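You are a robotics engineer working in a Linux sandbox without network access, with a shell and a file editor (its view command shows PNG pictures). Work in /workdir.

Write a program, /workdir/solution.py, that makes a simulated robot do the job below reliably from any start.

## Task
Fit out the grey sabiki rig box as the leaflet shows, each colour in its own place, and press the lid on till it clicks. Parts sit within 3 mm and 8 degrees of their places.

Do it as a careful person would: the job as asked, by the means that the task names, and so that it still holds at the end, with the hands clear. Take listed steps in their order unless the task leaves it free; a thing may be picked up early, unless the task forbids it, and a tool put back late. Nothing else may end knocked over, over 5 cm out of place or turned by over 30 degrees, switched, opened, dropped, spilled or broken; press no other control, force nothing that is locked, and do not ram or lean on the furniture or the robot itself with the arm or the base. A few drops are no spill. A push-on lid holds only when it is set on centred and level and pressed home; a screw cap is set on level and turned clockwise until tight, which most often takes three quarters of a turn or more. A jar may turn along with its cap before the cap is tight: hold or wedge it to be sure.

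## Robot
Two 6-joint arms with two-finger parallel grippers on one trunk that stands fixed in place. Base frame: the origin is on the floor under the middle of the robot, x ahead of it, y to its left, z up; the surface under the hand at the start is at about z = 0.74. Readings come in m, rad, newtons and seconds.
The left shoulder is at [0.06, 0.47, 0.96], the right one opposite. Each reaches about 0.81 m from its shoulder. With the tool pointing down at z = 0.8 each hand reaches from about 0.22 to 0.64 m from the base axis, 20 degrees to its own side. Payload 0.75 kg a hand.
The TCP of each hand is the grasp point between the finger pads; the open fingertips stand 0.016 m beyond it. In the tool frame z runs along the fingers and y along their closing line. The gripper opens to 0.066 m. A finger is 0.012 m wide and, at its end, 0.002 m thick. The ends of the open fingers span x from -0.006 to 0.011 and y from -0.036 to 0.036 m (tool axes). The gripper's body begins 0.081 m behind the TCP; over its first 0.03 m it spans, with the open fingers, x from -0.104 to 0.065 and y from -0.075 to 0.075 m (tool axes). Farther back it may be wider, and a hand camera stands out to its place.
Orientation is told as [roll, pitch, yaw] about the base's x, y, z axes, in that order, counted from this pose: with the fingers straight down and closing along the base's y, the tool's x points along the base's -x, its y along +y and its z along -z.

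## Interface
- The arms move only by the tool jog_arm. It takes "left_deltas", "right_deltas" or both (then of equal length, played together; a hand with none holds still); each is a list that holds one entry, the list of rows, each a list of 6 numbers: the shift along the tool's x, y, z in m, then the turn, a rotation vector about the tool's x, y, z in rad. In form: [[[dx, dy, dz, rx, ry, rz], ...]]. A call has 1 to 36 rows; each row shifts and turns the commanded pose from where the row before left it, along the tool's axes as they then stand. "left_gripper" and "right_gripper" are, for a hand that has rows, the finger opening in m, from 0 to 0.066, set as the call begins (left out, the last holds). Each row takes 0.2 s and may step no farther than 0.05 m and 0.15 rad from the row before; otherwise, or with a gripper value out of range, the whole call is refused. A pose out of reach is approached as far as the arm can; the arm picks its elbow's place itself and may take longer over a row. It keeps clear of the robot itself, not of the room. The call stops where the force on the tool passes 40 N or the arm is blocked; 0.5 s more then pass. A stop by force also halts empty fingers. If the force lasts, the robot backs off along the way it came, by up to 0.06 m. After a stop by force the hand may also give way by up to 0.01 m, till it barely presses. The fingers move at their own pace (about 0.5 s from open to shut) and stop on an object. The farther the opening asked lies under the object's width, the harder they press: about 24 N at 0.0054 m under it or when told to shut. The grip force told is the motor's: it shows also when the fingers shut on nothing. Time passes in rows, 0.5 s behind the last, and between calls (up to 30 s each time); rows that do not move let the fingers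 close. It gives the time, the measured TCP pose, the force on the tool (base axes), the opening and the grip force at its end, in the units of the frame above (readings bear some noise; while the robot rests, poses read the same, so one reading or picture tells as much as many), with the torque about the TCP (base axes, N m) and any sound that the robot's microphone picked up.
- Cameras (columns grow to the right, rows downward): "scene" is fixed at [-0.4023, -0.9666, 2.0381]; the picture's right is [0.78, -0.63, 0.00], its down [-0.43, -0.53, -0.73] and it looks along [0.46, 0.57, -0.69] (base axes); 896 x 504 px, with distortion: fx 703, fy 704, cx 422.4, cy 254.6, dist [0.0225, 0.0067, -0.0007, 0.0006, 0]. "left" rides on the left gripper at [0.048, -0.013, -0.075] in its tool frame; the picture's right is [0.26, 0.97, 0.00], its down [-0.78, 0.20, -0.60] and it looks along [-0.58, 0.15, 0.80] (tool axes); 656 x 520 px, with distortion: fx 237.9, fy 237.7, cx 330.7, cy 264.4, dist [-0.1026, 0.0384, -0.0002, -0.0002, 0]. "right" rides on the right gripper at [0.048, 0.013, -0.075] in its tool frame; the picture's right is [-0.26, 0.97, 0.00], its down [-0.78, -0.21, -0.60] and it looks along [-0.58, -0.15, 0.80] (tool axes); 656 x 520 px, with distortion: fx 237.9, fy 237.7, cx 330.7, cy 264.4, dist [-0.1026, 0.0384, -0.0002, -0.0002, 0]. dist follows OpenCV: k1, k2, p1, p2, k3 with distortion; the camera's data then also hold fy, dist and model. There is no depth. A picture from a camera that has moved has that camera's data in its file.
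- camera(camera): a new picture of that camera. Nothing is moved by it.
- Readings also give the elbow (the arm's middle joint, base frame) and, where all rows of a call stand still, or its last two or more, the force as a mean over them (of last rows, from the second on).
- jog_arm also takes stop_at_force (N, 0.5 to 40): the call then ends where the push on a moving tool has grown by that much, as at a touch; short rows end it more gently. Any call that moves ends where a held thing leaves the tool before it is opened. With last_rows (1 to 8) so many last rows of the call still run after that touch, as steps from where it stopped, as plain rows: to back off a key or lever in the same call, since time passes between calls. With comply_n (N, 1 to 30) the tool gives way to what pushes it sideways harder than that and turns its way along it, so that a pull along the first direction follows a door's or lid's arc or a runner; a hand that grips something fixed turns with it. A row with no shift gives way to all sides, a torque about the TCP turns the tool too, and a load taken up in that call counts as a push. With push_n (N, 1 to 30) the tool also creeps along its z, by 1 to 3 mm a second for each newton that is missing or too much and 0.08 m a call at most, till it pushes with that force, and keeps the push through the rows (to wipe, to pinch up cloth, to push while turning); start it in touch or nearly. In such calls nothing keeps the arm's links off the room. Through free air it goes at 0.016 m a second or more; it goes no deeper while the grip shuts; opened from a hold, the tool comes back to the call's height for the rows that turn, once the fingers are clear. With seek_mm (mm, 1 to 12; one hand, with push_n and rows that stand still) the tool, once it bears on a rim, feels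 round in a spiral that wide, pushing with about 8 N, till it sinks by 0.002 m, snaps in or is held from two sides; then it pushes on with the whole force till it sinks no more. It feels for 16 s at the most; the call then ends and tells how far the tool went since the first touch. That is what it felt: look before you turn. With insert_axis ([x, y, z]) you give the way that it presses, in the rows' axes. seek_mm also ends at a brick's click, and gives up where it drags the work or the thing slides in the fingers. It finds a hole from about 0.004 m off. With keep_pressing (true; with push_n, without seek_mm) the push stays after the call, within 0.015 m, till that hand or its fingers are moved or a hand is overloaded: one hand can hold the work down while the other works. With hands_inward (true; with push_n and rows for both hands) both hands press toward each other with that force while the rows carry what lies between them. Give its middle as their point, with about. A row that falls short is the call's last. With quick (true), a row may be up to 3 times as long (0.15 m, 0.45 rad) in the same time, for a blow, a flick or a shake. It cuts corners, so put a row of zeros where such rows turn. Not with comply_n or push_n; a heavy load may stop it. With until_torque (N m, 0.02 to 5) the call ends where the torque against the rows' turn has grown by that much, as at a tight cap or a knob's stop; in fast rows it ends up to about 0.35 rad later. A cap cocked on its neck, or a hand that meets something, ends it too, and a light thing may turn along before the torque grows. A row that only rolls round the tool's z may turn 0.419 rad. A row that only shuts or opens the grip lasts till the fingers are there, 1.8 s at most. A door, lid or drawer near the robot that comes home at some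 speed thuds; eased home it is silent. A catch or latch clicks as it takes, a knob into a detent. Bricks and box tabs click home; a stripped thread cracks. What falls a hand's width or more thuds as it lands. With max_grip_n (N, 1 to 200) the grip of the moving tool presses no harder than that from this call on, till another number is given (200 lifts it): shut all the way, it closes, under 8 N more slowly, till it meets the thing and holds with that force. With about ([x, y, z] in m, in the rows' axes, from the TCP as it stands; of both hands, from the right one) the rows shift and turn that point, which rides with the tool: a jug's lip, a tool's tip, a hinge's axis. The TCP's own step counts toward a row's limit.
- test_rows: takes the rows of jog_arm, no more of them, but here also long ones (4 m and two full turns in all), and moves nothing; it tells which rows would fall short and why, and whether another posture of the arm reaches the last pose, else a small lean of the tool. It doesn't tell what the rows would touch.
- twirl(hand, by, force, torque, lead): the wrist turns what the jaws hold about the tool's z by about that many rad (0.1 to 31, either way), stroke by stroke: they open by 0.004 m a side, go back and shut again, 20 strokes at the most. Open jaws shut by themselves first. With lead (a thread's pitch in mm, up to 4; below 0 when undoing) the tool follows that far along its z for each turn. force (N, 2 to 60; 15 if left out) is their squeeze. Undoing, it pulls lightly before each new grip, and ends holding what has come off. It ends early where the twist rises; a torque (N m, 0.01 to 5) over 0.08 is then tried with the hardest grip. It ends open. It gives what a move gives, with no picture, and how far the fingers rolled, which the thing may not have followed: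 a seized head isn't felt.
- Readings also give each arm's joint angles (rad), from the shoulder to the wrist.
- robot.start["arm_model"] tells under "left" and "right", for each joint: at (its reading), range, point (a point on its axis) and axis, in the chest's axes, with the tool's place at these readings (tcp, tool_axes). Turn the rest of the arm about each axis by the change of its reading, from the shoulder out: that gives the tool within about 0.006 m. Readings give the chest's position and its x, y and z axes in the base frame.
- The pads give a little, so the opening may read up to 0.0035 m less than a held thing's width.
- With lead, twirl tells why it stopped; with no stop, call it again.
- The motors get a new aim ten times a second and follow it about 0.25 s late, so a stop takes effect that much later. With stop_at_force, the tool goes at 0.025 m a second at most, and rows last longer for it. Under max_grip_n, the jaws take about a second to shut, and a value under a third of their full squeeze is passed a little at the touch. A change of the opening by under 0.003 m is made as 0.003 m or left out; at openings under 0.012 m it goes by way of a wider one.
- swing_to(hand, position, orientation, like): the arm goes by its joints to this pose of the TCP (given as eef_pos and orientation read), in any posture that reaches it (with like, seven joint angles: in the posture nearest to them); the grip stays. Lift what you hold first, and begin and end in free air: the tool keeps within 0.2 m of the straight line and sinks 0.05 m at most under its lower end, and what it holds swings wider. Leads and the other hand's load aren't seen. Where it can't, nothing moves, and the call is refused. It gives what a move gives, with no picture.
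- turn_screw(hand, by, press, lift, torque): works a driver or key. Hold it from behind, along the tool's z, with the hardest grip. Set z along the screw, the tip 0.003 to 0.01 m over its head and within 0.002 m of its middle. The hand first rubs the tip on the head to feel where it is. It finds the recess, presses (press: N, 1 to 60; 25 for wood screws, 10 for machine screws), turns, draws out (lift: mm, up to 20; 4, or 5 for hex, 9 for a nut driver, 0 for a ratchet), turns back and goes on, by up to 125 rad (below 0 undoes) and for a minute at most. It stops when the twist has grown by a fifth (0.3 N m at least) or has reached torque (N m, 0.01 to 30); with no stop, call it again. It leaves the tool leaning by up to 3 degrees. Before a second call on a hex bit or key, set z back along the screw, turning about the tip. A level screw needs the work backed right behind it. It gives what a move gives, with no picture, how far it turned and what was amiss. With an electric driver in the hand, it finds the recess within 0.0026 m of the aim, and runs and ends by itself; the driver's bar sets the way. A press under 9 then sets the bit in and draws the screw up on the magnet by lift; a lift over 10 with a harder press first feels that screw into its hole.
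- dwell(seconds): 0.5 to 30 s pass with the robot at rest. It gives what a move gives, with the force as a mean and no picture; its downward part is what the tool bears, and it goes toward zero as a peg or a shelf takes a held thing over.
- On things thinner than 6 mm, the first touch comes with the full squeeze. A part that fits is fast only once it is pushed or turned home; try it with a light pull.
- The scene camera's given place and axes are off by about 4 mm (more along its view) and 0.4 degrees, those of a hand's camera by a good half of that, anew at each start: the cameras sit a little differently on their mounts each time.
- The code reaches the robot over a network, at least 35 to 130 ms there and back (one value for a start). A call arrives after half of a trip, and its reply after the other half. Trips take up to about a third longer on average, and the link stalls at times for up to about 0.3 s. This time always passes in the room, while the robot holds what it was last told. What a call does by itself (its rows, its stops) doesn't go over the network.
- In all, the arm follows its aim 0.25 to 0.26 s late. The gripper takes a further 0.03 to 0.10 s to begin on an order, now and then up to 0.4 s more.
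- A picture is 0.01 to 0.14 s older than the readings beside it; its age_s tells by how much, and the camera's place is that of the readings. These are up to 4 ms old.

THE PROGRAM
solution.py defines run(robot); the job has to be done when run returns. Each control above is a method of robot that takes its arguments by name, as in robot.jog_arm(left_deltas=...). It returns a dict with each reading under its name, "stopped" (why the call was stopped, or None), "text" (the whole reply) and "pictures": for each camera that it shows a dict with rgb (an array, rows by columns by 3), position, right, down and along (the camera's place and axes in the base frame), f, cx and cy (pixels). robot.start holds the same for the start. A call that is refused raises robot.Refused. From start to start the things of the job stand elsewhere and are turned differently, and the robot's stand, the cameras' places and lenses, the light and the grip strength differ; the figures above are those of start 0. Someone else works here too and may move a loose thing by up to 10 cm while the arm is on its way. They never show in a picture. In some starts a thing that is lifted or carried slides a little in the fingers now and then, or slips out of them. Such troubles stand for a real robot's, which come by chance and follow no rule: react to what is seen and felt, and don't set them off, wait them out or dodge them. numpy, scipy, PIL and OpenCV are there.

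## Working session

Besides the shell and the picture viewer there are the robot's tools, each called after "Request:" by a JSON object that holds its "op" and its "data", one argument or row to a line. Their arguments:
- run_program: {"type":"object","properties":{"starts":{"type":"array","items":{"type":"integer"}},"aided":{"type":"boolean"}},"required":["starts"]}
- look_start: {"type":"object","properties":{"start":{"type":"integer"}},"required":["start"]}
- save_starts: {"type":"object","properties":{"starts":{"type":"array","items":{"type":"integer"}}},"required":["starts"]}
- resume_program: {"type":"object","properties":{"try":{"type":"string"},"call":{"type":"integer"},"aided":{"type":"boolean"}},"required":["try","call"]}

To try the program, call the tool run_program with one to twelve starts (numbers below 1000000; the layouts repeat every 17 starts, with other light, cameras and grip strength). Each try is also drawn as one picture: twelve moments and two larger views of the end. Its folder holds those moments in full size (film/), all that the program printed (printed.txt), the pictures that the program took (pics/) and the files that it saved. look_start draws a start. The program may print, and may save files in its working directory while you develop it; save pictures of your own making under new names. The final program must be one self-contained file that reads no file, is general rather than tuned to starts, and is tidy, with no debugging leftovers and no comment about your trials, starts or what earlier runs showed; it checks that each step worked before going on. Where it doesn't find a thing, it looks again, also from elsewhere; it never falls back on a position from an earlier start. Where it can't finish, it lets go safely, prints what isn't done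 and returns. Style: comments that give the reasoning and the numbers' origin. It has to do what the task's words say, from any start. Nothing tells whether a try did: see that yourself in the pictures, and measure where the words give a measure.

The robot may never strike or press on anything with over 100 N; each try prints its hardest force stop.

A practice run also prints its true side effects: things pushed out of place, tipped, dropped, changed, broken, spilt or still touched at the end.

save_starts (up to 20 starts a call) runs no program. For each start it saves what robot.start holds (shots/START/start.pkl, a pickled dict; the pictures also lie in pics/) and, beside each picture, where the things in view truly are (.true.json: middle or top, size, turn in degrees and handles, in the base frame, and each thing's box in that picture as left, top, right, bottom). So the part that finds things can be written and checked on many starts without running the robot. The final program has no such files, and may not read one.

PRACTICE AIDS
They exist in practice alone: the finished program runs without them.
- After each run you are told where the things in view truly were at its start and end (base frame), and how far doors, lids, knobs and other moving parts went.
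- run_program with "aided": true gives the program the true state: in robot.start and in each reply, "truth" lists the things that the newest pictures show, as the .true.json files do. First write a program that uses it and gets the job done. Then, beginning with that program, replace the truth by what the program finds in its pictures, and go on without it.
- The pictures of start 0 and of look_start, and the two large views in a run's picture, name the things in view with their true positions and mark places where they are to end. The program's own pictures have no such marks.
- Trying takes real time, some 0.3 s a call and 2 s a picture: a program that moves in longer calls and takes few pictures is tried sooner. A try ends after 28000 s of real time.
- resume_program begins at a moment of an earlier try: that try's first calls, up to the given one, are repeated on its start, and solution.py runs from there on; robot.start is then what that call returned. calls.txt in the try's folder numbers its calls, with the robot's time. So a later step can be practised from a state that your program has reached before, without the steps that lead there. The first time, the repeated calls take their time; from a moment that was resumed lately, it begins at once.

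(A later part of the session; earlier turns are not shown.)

Request:
{"op": "run_program", "data": {
  "starts": [0,1,2,4,5,6,7,8,9,15],
  "aided": true
}}

```text
start 0: the program ran to its end; ended at 198 s after 89 calls; force stops 0; side effects: none; picture: runs/039_start0/film.png
truly, at the start (base frame, m): sinker rack middle [0.323, 0.031, 0.773], turned 87.0 degrees; thinnest pencil sinker middle [0.325, 0.19, 0.783], turned -90.0 degrees; thin pencil sinker middle [0.325, 0.27, 0.783], turned -90.0 degrees; thick pencil sinker middle [0.325, 0.15, 0.783], turned -90.0 degrees; thickest pencil sinker middle [0.325, 0.23, 0.783], turned -90.0 degrees; long divider middle [0.56, -0.29, 0.774], turned -90.0 degrees; short divider middle [0.34, -0.06, 0.775], turned -90.0 degrees; short divider middle [0.34, -0.105, 0.775], turned -90.0 degrees; green bead tube middle [0.562, -0.157, 0.781], turned 79.0 degrees; pink bead tube middle [0.343, -0.268, 0.781], turned -171.0 degrees; snap carton middle [0.64, -0.294, 0.754], turned 102.0 degrees; red rig winder middle [0.465, 0.179, 0.784], turned 0.0 degrees; orange rig winder middle [0.465, 0.281, 0.784], turned 0.0 degrees; yellow rig winder middle [0.465, 0.111, 0.784], turned 0.0 degrees; green rig winder middle [0.465, 0.247, 0.784], turned 0.0 degrees; teal rig winder middle [0.465, 0.315, 0.784], turned 0.0 degrees
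truly, at the end (base frame, m): sinker rack middle [0.323, 0.031, 0.773], turned 87.0 degrees; thinnest pencil sinker middle [0.325, 0.19, 0.783], turned -90.0 degrees; thin pencil sinker middle [0.325, 0.27, 0.783], turned -90.0 degrees; thick pencil sinker middle [0.505, 0.02, 0.769], turned -90.0 degrees; thickest pencil sinker middle [0.498, -0.04, 0.776], turned 90.0 degrees; long divider middle [0.56, -0.29, 0.774], turned -90.0 degrees; short divider middle [0.34, -0.06, 0.775], turned -90.0 degrees; short divider middle [0.34, -0.105, 0.775], turned -90.0 degrees; green bead tube middle [0.562, -0.157, 0.781], turned 79.0 degrees; pink bead tube middle [0.343, -0.268, 0.781], turned -171.0 degrees; snap carton middle [0.64, -0.294, 0.754], turned 102.0 degrees; red rig winder middle [0.465, 0.179, 0.785], turned 0.0 degrees; orange rig winder middle [0.465, 0.281, 0.785], turned 0.0 degrees; yellow rig winder middle [0.465, 0.111, 0.785], turned 0.0 degrees; green rig winder middle [0.465, 0.247, 0.785], turned 0.0 degrees; teal rig winder middle [0.465, 0.315, 0.785], turned 0.0 degrees

start 1: the program ran to its end; ended at 229 s after 94 calls; force stops 0; side effects: none; picture: runs/039_start1/film.png
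truly, at the start (base frame, m): sinker rack middle [0.34, 0.135, 0.773], turned -90.0 degrees; thinnest pencil sinker middle [0.325, 0.29, 0.783], turned -90.0 degrees; thin pencil sinker middle [0.325, 0.37, 0.783], turned -90.0 degrees; thick pencil sinker middle [0.325, 0.25, 0.783], turned -90.0 degrees; thickest pencil sinker middle [0.325, 0.33, 0.783], turned -90.0 degrees; long divider middle [0.56, -0.19, 0.774], turned -90.0 degrees; short divider middle [0.34, 0.04, 0.775], turned -90.0 degrees; short divider middle [0.34, -0.005, 0.775], turned -90.0 degrees; green bead tube middle [0.318, -0.162, 0.781], turned -38.0 degrees; pink bead tube middle [0.372, -0.164, 0.781], turned -87.0 degrees; snap carton middle [0.567, -0.044, 0.782], turned -113.0 degrees; red rig winder middle [0.465, 0.279, 0.784], turned 0.0 degrees; orange rig winder middle [0.465, 0.381, 0.784], turned 0.0 degrees; yellow rig winder middle [0.465, 0.211, 0.784], turned 0.0 degrees; green rig winder middle [0.465, 0.347, 0.784], turned 0.0 degrees; teal rig winder middle [0.465, 0.415, 0.784], turned 0.0 degrees
truly, at the end (base frame, m): sinker rack middle [0.34, 0.135, 0.773], turned -90.0 degrees; thinnest pencil sinker middle [0.325, 0.29, 0.783], turned -90.0 degrees; thin pencil sinker middle [0.497, 0.09, 0.777], turned -86.0 degrees; thick pencil sinker middle [0.325, 0.25, 0.783], turned -90.0 degrees; thickest pencil sinker middle [0.487, 0.121, 0.782], turned 131.0 degrees; long divider middle [0.56, -0.19, 0.774], turned -90.0 degrees; short divider middle [0.34, 0.04, 0.775], turned -90.0 degrees; short divider middle [0.34, -0.005, 0.775], turned -90.0 degrees; green bead tube middle [0.318, -0.162, 0.781], turned -38.0 degrees; pink bead tube middle [0.372, -0.164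, 0.781], turned -87.0 degrees; snap carton middle [0.567, -0.044, 0.782], turned -113.0 degrees; red rig winder middle [0.465, 0.279, 0.785], turned 0.0 degrees; orange rig winder middle [0.465, 0.381, 0.785], turned 0.0 degrees; yellow rig winder middle [0.465, 0.211, 0.785], turned 0.0 degrees; green rig winder middle [0.465, 0.347, 0.785], turned 0.0 degrees; teal rig winder middle [0.465, 0.415, 0.785], turned 0.0 degrees

start 2: the program ran to its end; ended at 245 s after 100 calls; force stops 0; side effects: none; picture: runs/039_start2/film.png
truly, at the start (base frame, m): sinker rack middle [0.328, 0.04, 0.773], turned -24.0 degrees; thinnest pencil sinker middle [0.325, 0.24, 0.783], turned -90.0 degrees; thin pencil sinker middle [0.325, 0.32, 0.783], turned -90.0 degrees; thick pencil sinker middle [0.325, 0.2, 0.783], turned -90.0 degrees; thickest pencil sinker middle [0.325, 0.28, 0.783], turned -90.0 degrees; long divider middle [0.56, -0.24, 0.774], turned -90.0 degrees; short divider middle [0.34, -0.01, 0.775], turned -90.0 degrees; short divider middle [0.34, -0.055, 0.775], turned -90.0 degrees; green bead tube middle [0.32, -0.171, 0.781], turned 0.0 degrees; pink bead tube middle [0.573, 0.06, 0.781], turned 85.0 degrees; snap carton middle [0.368, -0.157, 0.782], turned 12.0 degrees; red rig winder middle [0.465, 0.229, 0.784], turned 0.0 degrees; orange rig winder middle [0.465, 0.331, 0.784], turned 0.0 degrees; yellow rig winder middle [0.465, 0.161, 0.784], turned 0.0 degrees; green rig winder middle [0.465, 0.297, 0.784], turned 0.0 degrees; teal rig winder middle [0.465, 0.365, 0.784], turned 0.0 degrees
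truly, at the end (base frame, m): sinker rack middle [0.328, 0.04, 0.773], turned -24.0 degrees; thinnest pencil sinker middle [0.491, 0.011, 0.769], turned -97.0 degrees; thin pencil sinker middle [0.325, 0.32, 0.783], turned -90.0 degrees; thick pencil sinker middle [0.325, 0.2, 0.783], turned -90.0 degrees; thickest pencil sinker middle [0.495, 0.07, 0.772], turned 106.0 degrees; long divider middle [0.56, -0.24, 0.774], turned -90.0 degrees; short divider middle [0.34, -0.01, 0.775], turned -90.0 degrees; short divider middle [0.34, -0.055, 0.775], turned -90.0 degrees; green bead tube middle [0.32, -0.171, 0.781], turned 0.0 degrees; pink bead tube middle [0.573, 0.06, 0.781], turned 85.0 degrees; snap carton middle [0.368, -0.157, 0.782], turned 12.0 degrees; red rig winder middle [0.465, 0.229, 0.785], turned 0.0 degrees; orange rig winder middle [0.465, 0.331, 0.785], turned 0.0 degrees; yellow rig winder middle [0.465, 0.161, 0.785], turned 0.0 degrees; green rig winder middle [0.465, 0.297, 0.785], turned 0.0 degrees; teal rig winder middle [0.465, 0.365, 0.785], turned 180.0 degrees

start 4: the program ran to its end; ended at 264 s after 114 calls; force stops 1, the hardest at 40 N; side effects: none; picture: runs/039_start4/film.png
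truly, at the start (base frame, m): sinker rack middle [0.327, 0.063, 0.773], turned -177.0 degrees; thinnest pencil sinker middle [0.325, 0.24, 0.783], turned -90.0 degrees; thin pencil sinker middle [0.325, 0.32, 0.783], turned -90.0 degrees; thick pencil sinker middle [0.325, 0.2, 0.783], turned -90.0 degrees; thickest pencil sinker middle [0.325, 0.28, 0.783], turned -90.0 degrees; long divider middle [0.56, -0.24, 0.774], turned -90.0 degrees; short divider middle [0.34, -0.01, 0.775], turned -90.0 degrees; short divider middle [0.34, -0.055, 0.775], turned -90.0 degrees; green bead tube middle [0.611, -0.258, 0.763], turned -140.0 degrees; pink bead tube middle [0.61, -0.077, 0.751], turned -72.0 degrees; snap carton middle [0.316, -0.241, 0.782], turned -24.0 degrees; red rig winder middle [0.465, 0.229, 0.784], turned 0.0 degrees; orange rig winder middle [0.465, 0.331, 0.784], turned 0.0 degrees; yellow rig winder middle [0.465, 0.161, 0.784], turned 0.0 degrees; green rig winder middle [0.465, 0.297, 0.784], turned 0.0 degrees; teal rig winder middle [0.465, 0.365, 0.784], turned 0.0 degrees
truly, at the end (base frame, m): sinker rack middle [0.328, 0.062, 0.773], turned -177.0 degrees; thinnest pencil sinker middle [0.326, 0.239, 0.783], turned -90.0 degrees; thin pencil sinker middle [0.507, 0.009, 0.768], turned 86.0 degrees; thick pencil sinker middle [0.326, 0.199, 0.783], turned -90.0 degrees; thickest pencil sinker middle [0.505, 0.039, 0.77], turned 90.0 degrees; long divider middle [0.561, -0.241, 0.774], turned -90.0 degrees; short divider middle [0.341, -0.011, 0.775], turned -90.0 degrees; short divider middle [0.341, -0.056, 0.775], turned -90.0 degrees; green bead tube middle [0.611, -0.258, 0.763], turned -140.0 degrees; pink bead tube middle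 [0.611, -0.077, 0.751], turned -71.0 degrees; snap carton middle [0.317, -0.242, 0.782], turned -24.0 degrees; red rig winder middle [0.466, 0.228, 0.785], turned 0.0 degrees; orange rig winder middle [0.466, 0.33, 0.785], turned 0.0 degrees; yellow rig winder middle [0.466, 0.16, 0.785], turned 0.0 degrees; green rig winder middle [0.466, 0.296, 0.785], turned 0.0 degrees; teal rig winder middle [0.466, 0.364, 0.785], turned 0.0 degrees

start 5: the program ran to its end; ended at 171 s after 64 calls; force stops 0; side effects: none; picture: runs/039_start5/film.png
truly, at the start (base frame, m): sinker rack middle [0.34, 0.085, 0.773], turned -90.0 degrees; thinnest pencil sinker middle [0.325, 0.24, 0.783], turned -90.0 degrees; thin pencil sinker middle [0.325, 0.32, 0.783], turned -90.0 degrees; thick pencil sinker middle [0.325, 0.2, 0.783], turned -90.0 degrees; thickest pencil sinker middle [0.325, 0.28, 0.783], turned -90.0 degrees; long divider middle [0.56, -0.24, 0.774], turned -90.0 degrees; short divider middle [0.34, -0.01, 0.775], turned -90.0 degrees; short divider middle [0.34, -0.055, 0.775], turned -90.0 degrees; green bead tube middle [0.58, -0.009, 0.781], turned -176.0 degrees; pink bead tube middle [0.392, -0.046, 0.781], turned -4.0 degrees; snap carton middle [0.353, -0.179, 0.782], turned -116.0 degrees; red rig winder middle [0.465, 0.229, 0.784], turned 0.0 degrees; orange rig winder middle [0.465, 0.331, 0.784], turned 0.0 degrees; yellow rig winder middle [0.465, 0.161, 0.784], turned 0.0 degrees; green rig winder middle [0.465, 0.297, 0.784], turned 0.0 degrees; teal rig winder middle [0.465, 0.365, 0.784], turned 0.0 degrees
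truly, at the end (base frame, m): sinker rack middle [0.34, 0.085, 0.773], turned -90.0 degrees; thinnest pencil sinker middle [0.389, 0.332, 0.763], turned 161.0 degrees; thin pencil sinker middle [0.325, 0.32, 0.783], turned -90.0 degrees; thick pencil sinker middle [0.325, 0.2, 0.783], turned -90.0 degrees; thickest pencil sinker middle [0.493, 0.01, 0.776], turned -90.0 degrees; long divider middle [0.56, -0.24, 0.774], turned -90.0 degrees; short divider middle [0.34, -0.01, 0.775], turned -90.0 degrees; short divider middle [0.34, -0.055, 0.775], turned -90.0 degrees; green bead tube middle [0.58, -0.009, 0.781], turned -176.0 degrees; pink bead tube middle [0.392, -0.046, 0.781], turned -4.0 degrees; snap carton middle [0.353, -0.179, 0.782], turned -116.0 degrees; red rig winder middle [0.465, 0.229, 0.785], turned 0.0 degrees; orange rig winder middle [0.465, 0.331, 0.785], turned 0.0 degrees; yellow rig winder middle [0.465, 0.161, 0.785], turned 0.0 degrees; green rig winder middle [0.465, 0.297, 0.785], turned 0.0 degrees; teal rig winder middle [0.465, 0.365, 0.785], turned 0.0 degrees

start 6: the program ran to its end; ended at 201 s after 81 calls; force stops 0; side effects: none; picture: runs/039_start6/film.png
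truly, at the start (base frame, m): sinker rack middle [0.351, 0.075, 0.773], turned -95.0 degrees; thinnest pencil sinker middle [0.325, 0.24, 0.783], turned -90.0 degrees; thin pencil sinker middle [0.325, 0.32, 0.783], turned -90.0 degrees; thick pencil sinker middle [0.325, 0.2, 0.783], turned -90.0 degrees; thickest pencil sinker middle [0.325, 0.28, 0.783], turned -90.0 degrees; long divider middle [0.56, -0.24, 0.774], turned -90.0 degrees; short divider middle [0.34, -0.01, 0.775], turned -90.0 degrees; short divider middle [0.34, -0.055, 0.775], turned -90.0 degrees; green bead tube middle [0.606, -0.225, 0.763], turned 88.0 degrees; pink bead tube middle [0.358, -0.081, 0.781], turned 178.0 degrees; snap carton middle [0.368, -0.203, 0.782], turned -64.0 degrees; red rig winder middle [0.465, 0.229, 0.784], turned 0.0 degrees; orange rig winder middle [0.465, 0.331, 0.784], turned 0.0 degrees; yellow rig winder middle [0.465, 0.161, 0.784], turned 0.0 degrees; green rig winder middle [0.465, 0.297, 0.784], turned 0.0 degrees; teal rig winder middle [0.465, 0.365, 0.784], turned 0.0 degrees
truly, at the end (base frame, m): sinker rack middle [0.351, 0.075, 0.773], turned -95.0 degrees; thinnest pencil sinker middle [0.325, 0.24, 0.783], turned -90.0 degrees; thin pencil sinker middle [0.325, 0.32, 0.783], turned -90.0 degrees; thick pencil sinker middle [0.505, 0.011, 0.769], turned 86.0 degrees; thickest pencil sinker middle [0.491, 0.07, 0.776], turned -90.0 degrees; long divider middle [0.56, -0.24, 0.774], turned -90.0 degrees; short divider middle [0.34, -0.01, 0.775], turned -90.0 degrees; short divider middle [0.34, -0.055, 0.775], turned -90.0 degrees; green bead tube middle [0.606, -0.225, 0.763], turned 88.0 degrees; pink bead tube middle [0.358, -0.081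, 0.781], turned 178.0 degrees; snap carton middle [0.368, -0.203, 0.782], turned -64.0 degrees; red rig winder middle [0.465, 0.229, 0.785], turned 0.0 degrees; orange rig winder middle [0.465, 0.331, 0.785], turned 0.0 degrees; yellow rig winder middle [0.465, 0.161, 0.785], turned 0.0 degrees; green rig winder middle [0.465, 0.297, 0.785], turned 0.0 degrees; teal rig winder middle [0.465, 0.365, 0.785], turned 0.0 degrees

start 7: the program ran to its end; ended at 297 s after 124 calls; force stops 0; side effects: none; picture: runs/039_start7/film.png
truly, at the start (base frame, m): sinker rack middle [0.388, 0.02, 0.773], turned 92.0 degrees; thinnest pencil sinker middle [0.325, 0.24, 0.783], turned -90.0 degrees; thin pencil sinker middle [0.325, 0.32, 0.783], turned -90.0 degrees; thick pencil sinker middle [0.325, 0.2, 0.783], turned -90.0 degrees; thickest pencil sinker middle [0.325, 0.28, 0.783], turned -90.0 degrees; long divider middle [0.56, -0.24, 0.774], turned -90.0 degrees; short divider middle [0.34, -0.01, 0.775], turned -90.0 degrees; short divider middle [0.34, -0.055, 0.775], turned -90.0 degrees; green bead tube middle [0.317, -0.097, 0.781], turned -87.0 degrees; pink bead tube middle [0.357, -0.115, 0.781], turned -143.0 degrees; snap carton middle [0.351, -0.248, 0.782], turned -155.0 degrees; red rig winder middle [0.465, 0.229, 0.784], turned 0.0 degrees; orange rig winder middle [0.465, 0.331, 0.784], turned 0.0 degrees; yellow rig winder middle [0.465, 0.161, 0.784], turned 0.0 degrees; green rig winder middle [0.465, 0.297, 0.784], turned 0.0 degrees; teal rig winder middle [0.465, 0.365, 0.784], turned 0.0 degrees
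truly, at the end (base frame, m): sinker rack middle [0.388, 0.02, 0.773], turned 92.0 degrees; thinnest pencil sinker middle [0.325, 0.24, 0.783], turned -90.0 degrees; thin pencil sinker middle [0.487, 0.041, 0.771], turned 89.0 degrees; thick pencil sinker middle [0.325, 0.2, 0.783], turned -90.0 degrees; thickest pencil sinker middle [0.491, 0.071, 0.772], turned -136.0 degrees; long divider middle [0.56, -0.24, 0.774], turned -90.0 degrees; short divider middle [0.34, -0.01, 0.775], turned -90.0 degrees; short divider middle [0.34, -0.055, 0.775], turned -90.0 degrees; green bead tube middle [0.317, -0.097, 0.781], turned -87.0 degrees; pink bead tube middle [0.357, -0.115, 0.781], turned -143.0 degrees; snap carton middle [0.351, -0.248, 0.782], turned -155.0 degrees; red rig winder middle [0.465, 0.229, 0.785], turned -180.0 degrees; orange rig winder middle [0.465, 0.331, 0.785], turned -180.0 degrees; yellow rig winder middle [0.465, 0.161, 0.785], turned -180.0 degrees; green rig winder middle [0.465, 0.297, 0.785], turned -180.0 degrees; teal rig winder middle [0.465, 0.365, 0.785], turned -180.0 degrees

start 8: the program ran to its end; ended at 132 s after 50 calls; force stops 0; side effects: none; picture: runs/039_start8/film.png
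truly, at the start (base frame, m): sinker rack middle [0.34, 0.135, 0.773], turned -90.0 degrees; thinnest pencil sinker middle [0.325, 0.29, 0.783], turned -90.0 degrees; thin pencil sinker middle [0.325, 0.37, 0.783], turned -90.0 degrees; thick pencil sinker middle [0.325, 0.25, 0.783], turned -90.0 degrees; thickest pencil sinker middle [0.325, 0.33, 0.783], turned -90.0 degrees; long divider middle [0.56, -0.19, 0.774], turned -90.0 degrees; short divider middle [0.34, 0.04, 0.775], turned -90.0 degrees; short divider middle [0.34, -0.005, 0.775], turned -90.0 degrees; green bead tube middle [0.324, -0.128, 0.781], turned 10.0 degrees; pink bead tube middle [0.564, 0.101, 0.781], turned 34.0 degrees; snap carton middle [0.331, -0.083, 0.782], turned -105.0 degrees; red rig winder middle [0.465, 0.279, 0.784], turned 0.0 degrees; orange rig winder middle [0.465, 0.381, 0.784], turned 0.0 degrees; yellow rig winder middle [0.465, 0.211, 0.784], turned 0.0 degrees; green rig winder middle [0.465, 0.347, 0.784], turned 0.0 degrees; teal rig winder middle [0.465, 0.415, 0.784], turned 0.0 degrees
truly, at the end (base frame, m): sinker rack middle [0.34, 0.135, 0.773], turned -90.0 degrees; thinnest pencil sinker middle [0.325, 0.29, 0.783], turned -90.0 degrees; thin pencil sinker middle [0.325, 0.37, 0.783], turned -90.0 degrees; thick pencil sinker middle [0.325, 0.25, 0.783], turned -90.0 degrees; long divider middle [0.56, -0.19, 0.774], turned -90.0 degrees; short divider middle [0.34, 0.04, 0.775], turned -90.0 degrees; short divider middle [0.34, -0.005, 0.775], turned -90.0 degrees; green bead tube middle [0.324, -0.128, 0.781], turned 10.0 degrees; pink bead tube middle [0.564, 0.101, 0.781], turned 34.0 degrees; snap carton middle [0.331, -0.083, 0.782], turned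 -105.0 degrees; red rig winder middle [0.465, 0.279, 0.784], turned 0.0 degrees; orange rig winder middle [0.465, 0.381, 0.784], turned 0.0 degrees; yellow rig winder middle [0.465, 0.211, 0.784], turned 0.0 degrees; green rig winder middle [0.465, 0.347, 0.784], turned 0.0 degrees; teal rig winder middle [0.465, 0.415, 0.784], turned 0.0 degrees; blue rig winder middle [0.465, 0.245, 0.784], turned 0.0 degrees

start 9: the program ran to its end; ended at 198 s after 82 calls; force stops 0; side effects: none; picture: runs/039_start9/film.png
truly, at the start (base frame, m): sinker rack middle [0.38, 0.062, 0.773], turned -78.0 degrees; thinnest pencil sinker middle [0.325, 0.24, 0.783], turned -90.0 degrees; thin pencil sinker middle [0.325, 0.32, 0.783], turned -90.0 degrees; thick pencil sinker middle [0.325, 0.2, 0.783], turned -90.0 degrees; thickest pencil sinker middle [0.325, 0.28, 0.783], turned -90.0 degrees; long divider middle [0.56, -0.24, 0.774], turned -90.0 degrees; short divider middle [0.34, -0.01, 0.775], turned -90.0 degrees; short divider middle [0.34, -0.055, 0.775], turned -90.0 degrees; green bead tube middle [0.35, -0.153, 0.781], turned 69.0 degrees; pink bead tube middle [0.376, -0.22, 0.781], turned 177.0 degrees; snap carton middle [0.385, -0.03, 0.782], turned -2.0 degrees; red rig winder middle [0.465, 0.229, 0.784], turned 0.0 degrees; orange rig winder middle [0.465, 0.331, 0.784], turned 0.0 degrees; yellow rig winder middle [0.465, 0.161, 0.784], turned 0.0 degrees; green rig winder middle [0.465, 0.297, 0.784], turned 0.0 degrees; teal rig winder middle [0.465, 0.365, 0.784], turned 0.0 degrees
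truly, at the end (base frame, m): sinker rack middle [0.38, 0.062, 0.773], turned -78.0 degrees; thinnest pencil sinker middle [0.325, 0.24, 0.783], turned -90.0 degrees; thin pencil sinker middle [0.325, 0.32, 0.783], turned -90.0 degrees; thick pencil sinker middle [0.492, 0.043, 0.777], turned 131.0 degrees; thickest pencil sinker middle [0.502, 0.073, 0.777], turned 91.0 degrees; long divider middle [0.56, -0.24, 0.774], turned -90.0 degrees; short divider middle [0.34, -0.01, 0.775], turned -90.0 degrees; short divider middle [0.34, -0.055, 0.775], turned -90.0 degrees; green bead tube middle [0.35, -0.153, 0.781], turned 69.0 degrees; pink bead tube middle [0.376, -0.22, 0.781], turned 177.0 degrees; snap carton middle [0.385, -0.03, 0.782], turned -2.0 degrees; red rig winder middle [0.465, 0.229, 0.785], turned 0.0 degrees; orange rig winder middle [0.465, 0.331, 0.785], turned 0.0 degrees; yellow rig winder middle [0.465, 0.161, 0.785], turned 0.0 degrees; green rig winder middle [0.465, 0.297, 0.785], turned 0.0 degrees; teal rig winder middle [0.465, 0.365, 0.785], turned 0.0 degrees

start 15: the program ran to its end; ended at 227 s after 94 calls; force stops 0; side effects: none; picture: runs/039_start15/film.png
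truly, at the start (base frame, m): sinker rack middle [0.39, 0.135, 0.773], turned -90.0 degrees; thinnest pencil sinker middle [0.375, 0.29, 0.783], turned -90.0 degrees; thin pencil sinker middle [0.375, 0.37, 0.783], turned -90.0 degrees; thick pencil sinker middle [0.375, 0.25, 0.783], turned -90.0 degrees; thickest pencil sinker middle [0.375, 0.33, 0.783], turned -90.0 degrees; long divider middle [0.61, -0.19, 0.774], turned -90.0 degrees; short divider middle [0.39, 0.04, 0.775], turned -90.0 degrees; short divider middle [0.39, -0.005, 0.775], turned -90.0 degrees; green bead tube middle [0.419, -0.093, 0.781], turned -19.0 degrees; pink bead tube middle [0.447, 0.073, 0.781], turned 91.0 degrees; snap carton middle [0.418, -0.145, 0.782], turned -167.0 degrees; red rig winder middle [0.515, 0.279, 0.784], turned 0.0 degrees; orange rig winder middle [0.515, 0.381, 0.784], turned 0.0 degrees; yellow rig winder middle [0.515, 0.211, 0.784], turned 0.0 degrees; green rig winder middle [0.515, 0.347, 0.784], turned 0.0 degrees; teal rig winder middle [0.515, 0.415, 0.784], turned 0.0 degrees
truly, at the end (base frame, m): sinker rack middle [0.39, 0.136, 0.773], turned -90.0 degrees; thinnest pencil sinker middle [0.375, 0.291, 0.783], turned -90.0 degrees; thin pencil sinker middle [0.375, 0.371, 0.783], turned -90.0 degrees; thick pencil sinker middle [0.539, 0.061, 0.777], turned -104.0 degrees; thickest pencil sinker middle [0.543, 0.091, 0.778], turned -122.0 degrees; long divider middle [0.61, -0.189, 0.774], turned -90.0 degrees; short divider middle [0.39, 0.041, 0.775], turned -90.0 degrees; short divider middle [0.39, -0.004, 0.775], turned -90.0 degrees; green bead tube middle [0.419, -0.092, 0.781], turned -19.0 degrees; pink bead tube middle [0.447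, 0.074, 0.781], turned 91.0 degrees; snap carton middle [0.418, -0.144, 0.782], turned -167.0 degrees; red rig winder middle [0.515, 0.28, 0.785], turned -180.0 degrees; orange rig winder middle [0.515, 0.382, 0.785], turned -180.0 degrees; yellow rig winder middle [0.515, 0.212, 0.785], turned -180.0 degrees; green rig winder middle [0.515, 0.348, 0.785], turned -180.0 degrees; teal rig winder middle [0.515, 0.416, 0.785], turned -180.0 degrees
```

```bash
cd /workdir && for s in 0 1 2 4 5 6 7 8 9 15; do echo == $s; grep -h "GONE\|RESULT\|SETBACK\|NO ROOM\|Trace" runs/039_start$s/log.txt | cut -c13-220 | sed 's/RESULT //; s/  */ /g'; done
```

```text
== 0
GONE [18. -1. 24.]
14 eye -1 OK lean -15 slope 0.00 d -1.3 deep 5.4 open 8.0 slide 3.0 [-1.3 -0.9 5.4] [-1.3 -2.1 5.9] [-8.5 9.6 10.3] gaps 6.5 0.8 0.4 False False [21. 60. 11.] [25. 60. 53.] -98.0 90
14 eye -1 no lean -15 slope 0.00 d -2.3 deep 4.6 open 6.5 slide 0.0 [ 0.2 -0.9 8.4] [-1.7 -1.6 3.1] [-5.2 5.2 10.6] gaps 6.1 0.0 0.0 False False [24. 59. 11.] [26. 59. 11.] -90.0 90
14 eye -1 OK lean -15 slope 0.00 d 0.9 deep 5.8 open 5.0 slide 3.0 [-1.6 -0.5 6.5] [-1.8 -0.8 5.6] [-9.1 10.1 8.9] gaps 4.6 0.4 0.4 False False [26. 59. 11.] [28. 59. 50.] -9.0 85
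14 eye -1 OK lean -15 slope 0.00 d 0.7 deep 4.1 open 6.5 slide 3.0 [-2.1 -1.8 4.4] [-0.4 -2.1 4.5] [-7.8 8.1 6.6] gaps 6.1 0.4 0.4 False False [25. 61. 11.] [27. 61. 53.] -6.0 83
14 eye -1 no lean -15 slope 0.00 d 1.3 deep 4.9 open 6.5 slide 0.0 [ 2.2 -1.2 8.1] [ 0. -0.9 2.7] [-4.8 5.6 9.7] gaps 4.9 0.0 0.0 False False [25. 59. 11.] [25. 60. 11.] -90.0 90
== 1
16 eye 1 no lean 0 slope 0.20 d -1.2 deep 3.8 open 8.0 slide 3.0 [ 1.5 -0.1 1.9] [1. 0.3 1. ] [ 6.7 -5. -2. ] gaps 7.8 0.0 0.0 False False [ 8. 60. 15.] [ 8. 60. 15.] 140.0 103
16 eye 1 no lean 0 slope 0.20 d 1.3 deep 2.8 open 8.0 slide 0.0 [-2. -0.5 -0.2] [-2.3 -0.2 -0.8] [-0.7 1. 3.6] gaps 7.8 0.5 0.0 False True [ 8. 60. 15.] [ 7. 60. 15.] 140.0 104
16 eye 1 no lean 0 slope 0.20 d -1.9 deep 3.4 open 6.5 slide 3.0 [ 2.4 -0.4 3.1] [ 1.5 -0.2 3.9] [ 6.4 -4.2 -1.3] gaps 6.1 0.0 0.0 False False [ 7. 60. 15.] [ 7. 60. 15.] 140.0 104
16 eye 1 no lean 0 slope 0.20 d 0.6 deep 4.4 open 6.5 slide 0.0 [-0.6 -0.4 0.9] [-0.4 -0.5 0.3] [ 1.3 -0.7 2. ] gaps 6.1 0.6 0.0 False True [ 7. 60. 15.] [ 6. 63. 24.] 130.0 101
GONE [ 6. 63. 24.]
GONE [17. 31. 19.]
== 2
16 eye 1 no lean -10 slope 0.39 d -0.8 deep 2.4 open 8.0 slide 1.7 [1.4 1.3 1.1] [ 0.7 -1.4 2.5] [ 1.2 -1.2 -2. ] gaps 7.7 0.0 0.0 False False [15. 59. 14.] [15. 59. 14.] 106.0 101
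NO ROOM 45.92304802189865
10 eye 1 no lean -25 slope 0.73 d -1.5 deep 3.2 open 5.0 slide 3.0 [1.8 0.1 3.7] [ 0.8 -0.8 3.1] [ 4.9 -6.9 -2.3] gaps 5.4 0.0 0.0 False False [14. 0. 11.] [14. 0. 11.] -107.0 101
10 eye 1 no lean -25 slope 0.73 d 1.2 deep 5.3 open 6.5 slide 0.0 [ 0.4 -0.1 3.8] [-0.5 1. -1. ] [-1.2 -0.1 12.3] gaps 5.1 0.0 0.0 False False [14. 0. 11.] [13. 1. 11.] -101.0 101
10 eye 1 no lean -25 slope 0.73 d -2.3 deep 2.0 open 8.0 slide 3.0 [ 2.9 -0.8 4.2] [ 2.8 -0.2 5.9] [ 5.9 -7.1 -2.1] gaps 8.0 0.0 0.0 False False [13. 1. 11.] [13. 2. 11.] -101.0 101
10 eye 1 no lean -25 slope 0.73 d -1.0 deep 3.3 open 8.0 slide 0.0 [-0.5 -1.8 4.2] [-1.2 -0.4 -2.3] [-4. 4.2 8.8] gaps 7.4 0.0 0.0 False False [13. 2. 11.] [12. 0. 11.] -97.0 102
10 eye 1 no lean -25 slope 0.73 d -2.2 deep 5.5 open 6.5 slide 0.0 [-0.9 -0.6 4.7] [-0.7 -0.6 0.7] [-5.3 5.3 8.3] gaps 5.1 0.0 0.0 False False [12. 0. 11.] [11. 1. 11.] -97.0 102
== 4
16 eye -1 no lean -15 slope 0.00 d -0.3 deep 3.2 open 5.0 slide 3.0 [-3.8 -0.6 1.3] [-1.6 0.2 2.4] [-9.7 10.2 6.5] gaps 4.6 0.3 0.0 False True [21. 29. 12.] [21. 30. 15.] 115.0 85
16 eye -1 no lean -15 slope 0.00 d -1.7 deep 4.1 open 5.0 slide 0.0 [-0.4 0.4 1.1] [-0.4 -0.3 1.3] [-1.9 0.9 1.2] gaps 5.9 0.5 0.0 False True [21. 30. 15.] [19. 30. 14.] 115.0 85
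16 eye -1 no lean -15 slope 0.00 d 0.5 deep 3.2 open 8.0 slide 3.0 [-0.1 -0.3 1.4] [-0.3 -1.2 1.9] [-4.3 4.7 1.4] gaps 7.8 0.0 0.0 False False [19. 30. 14.] [20. 30. 14.] 114.0 85
16 eye -1 no lean -15 slope 0.00 d 1.3 deep 4.1 open 8.0 slide 0.0 [ 0.8 -0.9 2.2] [-0.3 -1.4 0.8] [ 0. -0.2 3.1] gaps 7.8 0.0 0.0 False False [20. 30. 14.] [21. 30. 14.] 114.0 85
16 eye -1 no lean -15 slope 0.00 d -1.4 deep 6.0 open 8.0 slide 3.0 [-0.2 -1.2 3.7] [ 1.1 -0.8 3. ] [-6.3 5.7 3.3] gaps 7.6 0.3 0.0 False True [21. 30. 14.] [24. 29. 12.] 90.0 90
12 eye -1 no lean -25 slope 0.00 d -0.2 deep 2.4 open 6.5 slide 0.0 [-0.9 0.8 4.8] [-0.1 0.2 3.5] [-7.9 9.6 11.3] gaps 6.2 0.0 0.0 False False [21. -2. 10.] [22. -3. 10.] 91.0 90
12 eye -1 no lean -25 slope 0.00 d 0.5 deep 3.5 open 6.5 slide 0.0 [ 0.5 -0.2 8.9] [2.7 0.7 2.8] [-9.1 10. 16.3] gaps 4.6 0.0 0.0 False False [22. -3. 10.] [26. -2. 10.] 87.0 90
12 eye -1 no lean -25 slope 0.00 d 0.4 deep 2.2 open 8.0 slide 0.0 [ 2. -0.4 9.3] [-0.1 0.2 -1.5] [-5.6 3.9 12.4] gaps 7.0 0.0 0.0 False False [26. -2. 10.] [26. 0. 10.] 83.0 90
12 eye -1 no lean -20 slope 0.00 d 1.0 deep 2.8 open 6.5 slide 0.0 [ 0.8 -0.6 3.7] [-0.5 -2.1 0.7] [-3.7 5.2 9. ] gaps 5.4 0.0 0.0 False False [26. 0. 10.] [26. -2. 10.] 86.0 90
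12 eye -1 no lean -25 slope 0.00 d 0.6 deep 2.4 open 8.0 slide 0.0 [1.9 0.2 9. ] [1.6 0.7 2.6] [-5.5 6.4 9.1] gaps 7.3 0.0 0.0 False False [26. -2. 10.] [27. -1. 10.] 86.0 90
== 5
GONE [13. 0. 18.]
SETBACK it slipped out of the fingers
== 6
GONE [12. 60. 18.]
14 eye -1 no lean -20 slope 0.00 d -2.2 deep 2.1 open 8.0 slide 0.0 [ 0.8 -0.8 3.6] [ 0.6 0.1 -0.5] [-2.4 1. 4.6] gaps 7.1 0.0 0.0 False False [20. 1. 11.] [25. 1. 11.] 91.0 90
14 eye -1 no lean -20 slope 0.00 d 1.4 deep 5.5 open 8.0 slide 0.0 [ 0.6 -1.9 7.2] [ 0. -2.8 3.4] [-6.2 6.9 11.5] gaps 7.1 0.0 0.0 False False [25. 1. 11.] [25. 1. 11.] 86.0 90
14 eye -1 no lean -20 slope 0.00 d 1.0 deep 4.4 open 8.0 slide 3.0 [-2.7 -1.6 4.8] [-2.3 -2.3 4.9] [-6.5 8.5 7.3] gaps 7.5 0.0 0.0 False False [25. 1. 11.] [26. 0. 11.] 87.0 90
14 eye -1 no lean -20 slope 0.00 d 0.6 deep 4.9 open 5.0 slide 3.0 [-2.4 -1.4 5.3] [ 0.3 -2.7 3.9] [-9.6 9.4 11.5] gaps 4.8 0.0 0.0 False False [26. 0. 11.] [26. 0. 11.] 86.0 90
14 eye -1 no lean -20 slope 0.00 d 1.2 deep 3.1 open 8.0 slide 0.0 [ 0.2 -0.2 4.6] [-0.6 -0.3 -0.7] [-6.1 7.2 13. ] gaps 7.0 0.0 0.0 False False [26. 0. 11.] [25. 1. 11.] 86.0 90
== 7
GONE [10. 60. 18.]
12 eye 1 no lean -20 slope 0.61 d -0.9 deep 4.1 open 5.0 slide 0.0 [-0.4 0.4 3.6] [-1.7 0.6 -2.5] [-3.5 4. 5.8] gaps 5.0 0.0 0.0 False False [13. 29. 12.] [ 7. 31. 13.] 89.0 104
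12 eye 1 no lean -15 slope 0.49 d -1.8 deep 2.6 open 5.0 slide 3.0 [ 0.7 -0.3 4.1] [ 0.8 -0.8 6.1] [ 7. -7.1 -1.4] gaps 5.9 0.0 0.0 False False [ 7. 31. 13.] [ 7. 31. 13.] 89.0 104
12 eye 1 no lean -15 slope 0.49 d -2.2 deep 2.0 open 5.0 slide 3.0 [-0.3 -0.1 4. ] [ 0.1 -0.5 4.6] [ 5.4 -5.6 -1.6] gaps 5.9 0.0 0.0 False False [ 7. 31. 13.] [ 7. 31. 13.] 89.0 104
12 eye 1 no lean -15 slope 0.49 d -1.9 deep 2.4 open 8.0 slide 3.0 [ 1.5 -2.1 4.2] [ 1.3 -2.1 4.7] [ 5.8 -5.7 -0.6] gaps 8.1 0.0 0.0 False False [ 7. 31. 13.] [ 7. 31. 13.] 89.0 104
12 eye 1 no lean -15 slope 0.49 d -2.1 deep 4.4 open 6.5 slide 3.0 [ 1.5 -2.8 5.3] [ 1.5 -2.8 5.3] [ 6. -6. -0.7] gaps 5.9 0.0 0.0 False False [ 7. 31. 13.] [ 7. 31. 13.] 89.0 104
== 8
16 eye -1 OK lean -15 slope 0.00 d 0.8 deep 3.3 open 5.0 slide 0.0 [-0.6 1.1 -1.8] [-1.1 0.5 -1.7] [0. 0.2 1.5] gaps 5.2 0.7 0.4 False False [19. 60. 17.] [18. 61. 62.] 99.0 90
GONE [19. 64. 26.]
SETBACK the fingers have no room around it
== 9
16 eye -1 no lean -15 slope 0.00 d 0.3 deep 3.4 open 5.0 slide 0.0 [-0.1 -0. 3.2] [-0.1 0.5 2.1] [-3. 2. 7.6] gaps 5.8 0.7 0.0 False True [22. 60. 12.] [22. 61. 12.] 88.0 90
16 eye -1 no lean -15 slope 0.00 d -0.9 deep 5.4 open 6.5 slide 0.0 [-0.1 -0.7 3.1] [-1.1 -1.2 2. ] [-4.2 2.2 10.1] gaps 5.2 1.0 0.0 False True [22. 61. 12.] [22. 60. 12.] 90.0 90
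16 eye -1 no lean -15 slope 0.00 d -0.9 deep 4.5 open 6.5 slide 0.0 [ 0.3 -0.7 2.6] [ 0.5 -0.6 2.6] [-3.2 2.3 11.9] gaps 5.3 1.0 0.0 False True [22. 60. 12.] [22. 61. 19.] 91.0 90
GONE [22. 61. 19.]
GONE [12. 33. 19.]
== 15
16 eye 1 no lean -20 slope 0.61 d 1.2 deep 4.7 open 8.0 slide 0.0 [ 0.4 -0.2 1.6] [ 0.4 -0.2 1.6] [-1. -0.3 5.8] gaps 7.3 0.6 0.0 False True [10. 31. 14.] [10. 31. 14.] -136.0 102
16 eye 1 no lean -20 slope 0.61 d 0.6 deep 3.8 open 8.0 slide 3.0 [ 1.2 -0.6 3.2] [ 0.3 -0.5 2.9] [ 6.3 -6.1 -1.9] gaps 8.0 0.0 0.0 False False [10. 31. 14.] [11. 31. 14.] -136.0 102
16 eye 1 OK lean -20 slope 0.61 d 0.4 deep 5.8 open 6.5 slide 0.0 [-0.1 -1. 2.1] [ 0.5 -1.4 2.3] [-0.6 -0.5 4. ] gaps 5.9 0.6 0.6 False False [11. 31. 14.] [ 8. 32. 47.] -42.0 87
GONE [14. 31. 20.]
GONE [ 9. 1. 19.]
```

```bash
cd /workdir && awk '/slipped out/{f=1} f' runs/036_start14/log.txt | grep -v "look \|travel" | cut -c1-210 | head -60
```

```text
  45  103.8 PRINT 16 mm sinker: it slipped out of the fingers
  46  107.4     land  l at [ -9.7 104.3 124. ] off (-1.0 -2.9 -1.0 | -0.1 0.1 0.1) lag [ 6 11 -7 -2  4  5] sag [ 0  4  8 -1 -2  3] F [0.6, -0.8, 1.5] gap 65.6
  48  110.6     land  l at [-67.3  38.6 124.1] off (1.3 1.3 -0.9 | 0.3 0.2 -0.0) lag [-4 12 -8  3 10 -2] sag [ 1  7  6  0 -1  4] F [0.9, -1.1, 1.7] gap 65.6
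  50  114.0     land  l at [-69.2 -34.5 133.3] off (-3.2 -1.7 -0.2 | 0.1 -0.0 -0.7) lag [ 4  5  5  3 -1 -4] sag [0 9 3 0 1 3] F [0.2, -1.1, 1.0] gap 65.6
  51  114.0    search 16 mm sinker 0.83 [-33.3  30.7  33.6] z[-0.03  0.04  1.  ] x[1.   0.03 0.03] (2, 0.15)
  51  114.0    search 16 mm sinker 1.05 [ 199.3 -465.6   -9.9] z[-0.9   0.43  0.  ] x[-0.43 -0.9   0.  ] (0.3, 0.1)
  51  114.0    examine 16 mm sinker 0.52/1.05 [ 199.3 -465.6   -9.9] z[-0.9   0.43  0.  ] x[-0.43 -0.9   0.  ] (0.3, 0.1) hunch [ 199.3 -465.6   -9.9] z[-0.9   0.43  0.  ] x[-0.43 -0.9   0.  ]
  51  114.0  pick 16 mm sinker ('right', 83, 16.0, 0)
  52  121.7     land  l at [-179.4  320.6  242.1] off (-0.8 1.9 0.1 | -0.1 -0.0 0.3) lag [-1  1  5 -2  2 -2] sag [ 2  7  6  0 -1  1] F [-0.3, -0.3, 2.0] gap 65.6
  53  127.8     land  r at [ 184.8 -461.3   38.3] off (-3.5 -1.0 -5.6 | 0.2 0.5 -0.0) lag [-1  7 11  4 -1 -1] sag [-1  4  5  1  3 -2] F [-2.0, -0.1, 0.3] gap 30.0
  54  127.8    see 16 mm sinker False 0.19/104 0.31/101 moved (0.0 0.0 0.0 | 0.0 0.0 0.0) at [ 199.3 -465.6   -9.9] (0.3, 0.1)
  54  127.8    examine 16 mm sinker 0.00/0.00 [ 199.3 -465.6   -9.9] z[-0.9   0.43  0.  ] x[-0.43 -0.9   0.  ] (4, 1.5) hunch [ 199.3 -465.6   -9.9] z[-0.9   0.43  0.  ] x[-0.43 -0.9   0.  ]
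  55  134.5     land  r at [-176.4 -341.8  244.1] off (0.0 1.4 2.8 | 0.2 -0.1 0.5) lag [-1  3 -4 -1 10 -3] sag [-2  5 10  1  0  0] F [-0.3, 0.4, 0.9] gap 30.0
  56  139.7     land  l at [-53.4 -38.6 126.3] off (-3.0 -0.2 -1.9 | 0.1 0.0 -0.2) lag [ 2 -1 20  2 -6  4] sag [ 0  5  8  1 -1  1] F [0.6, 0.7, 0.5] gap 65.6
  58  142.9     land  l at [ -5.3  34.5 153.8] off (2.7 2.3 10.7 | -0.7 -0.5 0.3) lag [-2 27  9  5  2 -2] sag [ 2  3 15  0 -4  3] F [4.6, -4.3, 0.8] gap 65.6
  60  146.1     land  l at [ 14.6 102.5 120.8] off (2.2 -1.0 -5.3 | -0.0 0.1 -0.0) lag [ 0 13 -3 -2 -3 -3] sag [-1 -3 14  0 -3  3] F [0.1, -1.7, 0.9] gap 65.6
  61  146.1    search 16 mm sinker 0.81 [ 2.2 24.2 23.7] z[-0.03  0.07  1.  ] x[1.   0.   0.03] (4, 1.5)
  61  146.1    search 16 mm sinker 1.31 [ 3.8 34.4 11.5] z[-1.   -0.02  0.04] x[ 0.02 -1.    0.  ] (4, 1.5)
  61  146.1    examine 16 mm sinker 0.60/1.18 [ 5.9 30.9 21.4] z[ 0.99  0.03 -0.11] x[-0.03  1.   -0.  ] (4, 1.5) hunch [ 3.8 34.4 11.5] z[-1.   -0.02  0.04] x[ 0.02 -1.    0.  ]
  61  146.1  pick 16 mm sinker ('left', 67, 16.0, 7.5)
  62  160.3     land  l at [ 7.  31.5 71.4] off (-0.6 0.5 -1.5 | 0.3 0.2 0.1) lag [-3  8  1  4  5 -1] sag [-1  4 10  1 -4  1] F [1.0, -1.1, 1.6] gap 29.6
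  63  160.3    see 16 mm sinker True 0.71/83 0.68/84 moved (-1.0 0.1 0.2 | -0.0 -1.6 -1.3) at [ 4.8 31.1 21.6] (4, 1.5)
  64  163.6     move  l at [ 4.8 30.7 33.6] off (-1.5 -0.5 -2.1 | 0.2 0.2 -0.1) lag [-1 11 -2  5  6 -3] sag [-1  6  8  1 -1  1] F [-1.2, 1.6, 2.1] gap 29.6
  65  164.8     fingers l 0.0 -> 21.6 N 22.8 {'max_grip_n': 200}
  66  166.0     fingers l 29.6 -> 29.6 N 0.0 {}
  67  167.8     move  l at [ 5.4 30.  61.5] off (-1.0 -1.1 1.5 | 0.1 -0.2 -0.1) lag [ 5 43 14 -7 -3  7] sag [-1  6  8  1 -1  1] F [0.9, -1.0, -2.1] gap 29.6
  67  167.8 PRINT 16 mm sinker: the fingers shut to 21.6 mm on 16.0 mm
  69  176.6     land  l at [ 15.4 112.2 126.6] off (-1.3 -0.6 -2.1 | 0.1 0.3 0.1) lag [ 3  9  2 -1  3  2] sag [-1  6  8  1 -1  1] F [-0.7, 1.6, 0.6] gap 66.0
  71  179.8     land  l at [-34.7  41.3 123.6] off (-2.6 -1.5 -1.4 | 0.1 -0.0 -0.2) lag [ 3  6  9 -4 -2  2] sag [ 0  7  7  1 -1  2] F [1.4, -1.5, -0.2] gap 66.0
  73  183.5     land  l at [-40.8 -27.6 134.7] off (0.3 -0.4 2.4 | -0.1 -0.2 -0.3) lag [ 0  2  6  3 -1 -4] sag [ 2  6 11  1 -3  4] F [1.4, -1.6, 1.5] gap 66.0
  74  183.5    search 16 mm sinker 0.83 [-31.9  31.   33.6] z[-0.05  0.08  1.  ] x[1.   0.03 0.05] (2, 0.15)
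  74  183.5    search 16 mm sinker 0.93 [ 77.5 480.5 -10. ] z[ 0.12 -0.99 -0.  ] x[0.99 0.12 0.  ] (0.3, 0.1)
  74  183.5    search 16 mm sinker 1.14 [-64.9 -41.4   8. ] z[-0.  1.  0.] x[-1. -0. -0.] (0.3, 0.1)
  75  188.8     land  l at [-40.7  42.8 119.6] off (1.1 2.5 -5.4 | 0.1 0.1 0.2) lag [  0   5  23  -3 -15   3] sag [ 2  5 11  0 -3  1] F [2.1, -2.0, 1.5] gap 66.0
  77  192.1     land  l at [-113.5  -31.   131.2] off (-0.6 -1.3 2.5 | -0.1 -0.1 -0.1) lag [ 0  6  3  4  1 -2] sag [ 0  5 19  1 -9  1] F [0.8, -1.2, 2.2] gap 66.0
  79  197.6     land  l at [-178.6  319.3  245.5] off (-0.0 0.5 3.7 | -0.3 -0.1 0.1) lag [-1 -2  3  0  5 -6] sag [ 1  5 16  0 -7  1] F [-0.3, 0.5, 1.2] gap 66.0
  80  202.2     land  r at [ -42.7 -123.6  124.3] off (-0.7 -0.2 -0.7 | -0.2 -0.1 0.2) lag [-1  3  5 -5  4 -6] sag [-1  4  7  1  2 -3] F [-0.7, 0.6, 1.4] gap 66.0
  81  202.2    examine 16 mm sinker 0.11/0.14 [-66.5 -42.8   8. ] z[0. 1. 0.] x[-1.  0. -0.] (0.3, 0.1) hunch [-64.9 -41.4   8. ] z[-0.  1.  0.] x[-1. -0. -0.]
  81  202.2    examine 16 mm sinker 0.54/0.67 [ 5.7 31.6 20.3] z[ 0.99 -0.13  0.07] x[0.13 0.99 0.01] (4, 1.5) hunch [ 4.8 31.1 21.6] z[ 1.    0.01 -0.08] x[-0.01  1.   -0.01]
  82  209.7     land  r at [-173.3 -342.3  245.2] off (1.0 0.8 0.5 | -0.0 -0.3 0.2) lag [5 5 0 1 2 1] sag [ 0  4  9  0  1 -3] F [-0.4, 0.0, -0.4] gap 66.0
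  83  215.0     land  l at [-51.1 -39.1 125.7] off (-0.7 -0.7 -2.6 | 0.1 0.1 -0.0) lag [-1  8  4  5  0 -2] sag [-1  2 13  1 -4  0] F [0.9, -2.6, 1.1] gap 66.0
  85  218.2     land  l at [ -5.6  32.9 152.3] off (2.4 0.6 9.2 | -0.4 -0.7 0.2) lag [ 0 37 -4  2  7 -2] sag [ 0  5 12  2 -3  0] F [3.1, -2.5, -0.3] gap 66.0
  87  221.4     land  l at [ 11.2 102.7 123.1] off (-1.2 -0.8 -3.1 | -0.1 0.0 0.0) lag [ 4  2 11 -1 -7  1] sag [-1  2  7  2  0  1] F [1.9, 0.0, 1.3] gap 66.0
  88  221.4    search 16 mm sinker 0.77 [-18.9  16.2  44.9] z[ 1.    0.05 -0.07] x[-0.05  1.    0.  ] (4, 1.5)
  88  221.4    search 16 mm sinker 1.27 [10.7 30.3 11.4] z[ 1.   -0.    0.02] x[0. 1. 0.] (4, 1.5)
  88  221.4    examine 16 mm sinker 0.60/1.22 [ 6.9 30.8 21.1] z[ 0.99  0.02 -0.1 ] x[-0.02  1.   -0.01] (4, 1.5) hunch [10.7 30.3 11.4] z[ 1.   -0.    0.02] x[0. 1. 0.]
  88  221.4  pick 16 mm sinker ('left', 262, 16.0, 3)
  89  230.5     land  l at [-8.1 30.7 72.4] off (-3.5 0.0 -5.7 | 0.4 0.5 -0.1) lag [  2  -2  31   0 -13  -1] sag [ 0  3 11  2 -4  1] F [0.0, -1.3, 1.4] gap 20.4
  90  230.5    see 16 mm sinker True 0.77/48 moved (-0.1 -1.2 -0.4 | 0.1 -7.2 -1.9) at [ 6.7 29.6 20.7] (4, 1.5)
  90  230.5  pick 16 mm sinker ('left', 68, 16.0, 7.5)
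  91  237.3     land  l at [13.7 30.2 68.1] off (-2.0 0.7 -6.3 | 0.6 0.4 -0.3) lag [ 0 11  8  3 -1 -5] sag [ 0  3 11  2 -4  1] F [-3.7, 2.9, 0.2] gap 30.4
  92  237.3    see 16 mm sinker True 0.78/73 moved (1.2 0.6 -2.5 | -0.4 -0.0 0.8) at [ 7.9 30.1 18.1] (4, 1.5)
  92  237.3  pick 16 mm sinker ('left', 262, 16.0, 7.5)
  93  244.3     land  l at [-4.3 30.9 77.4] off (0.6 0.6 0.8 | -0.1 -0.0 0.0) lag [ 1  4  8 -2 -2 -4] sag [ 1  6 12  1 -4  0] F [0.4, 0.7, 1.0] gap 17.4
  94  244.3    see 16 mm sinker True 0.78/58 moved (1.1 0.1 -0.8 | 0.2 -2.7 -0.6) at [ 9.1 30.2 17.3] (4, 1.5)
  94  244.3  pick 16 mm sinker None
  94  244.3   DISLODGED 16 mm sinker
  94  244.3 PRINT 16 mm sinker: the fingers have no room around it
  95  251.9     land  l at [ 10.  113.3 133.1] off (0.4 1.4 1.6 | -0.1 -0.3 0.1) lag [ 1 -3 16  2 -8 -3] sag [ 0  5 14  1 -5  0] F [1.0, -0.6, 1.0] gap 66.0
  97  255.1     land  l at [-40.3  40.8 129. ] off (-1.3 -1.1 0.3 | -0.0 0.0 -0.1) lag [ 0  2 10 -3 -3 -3] sag [ 0  2 17  0 -8 -1] F [0.9, -1.6, 1.2] gap 66.0
```

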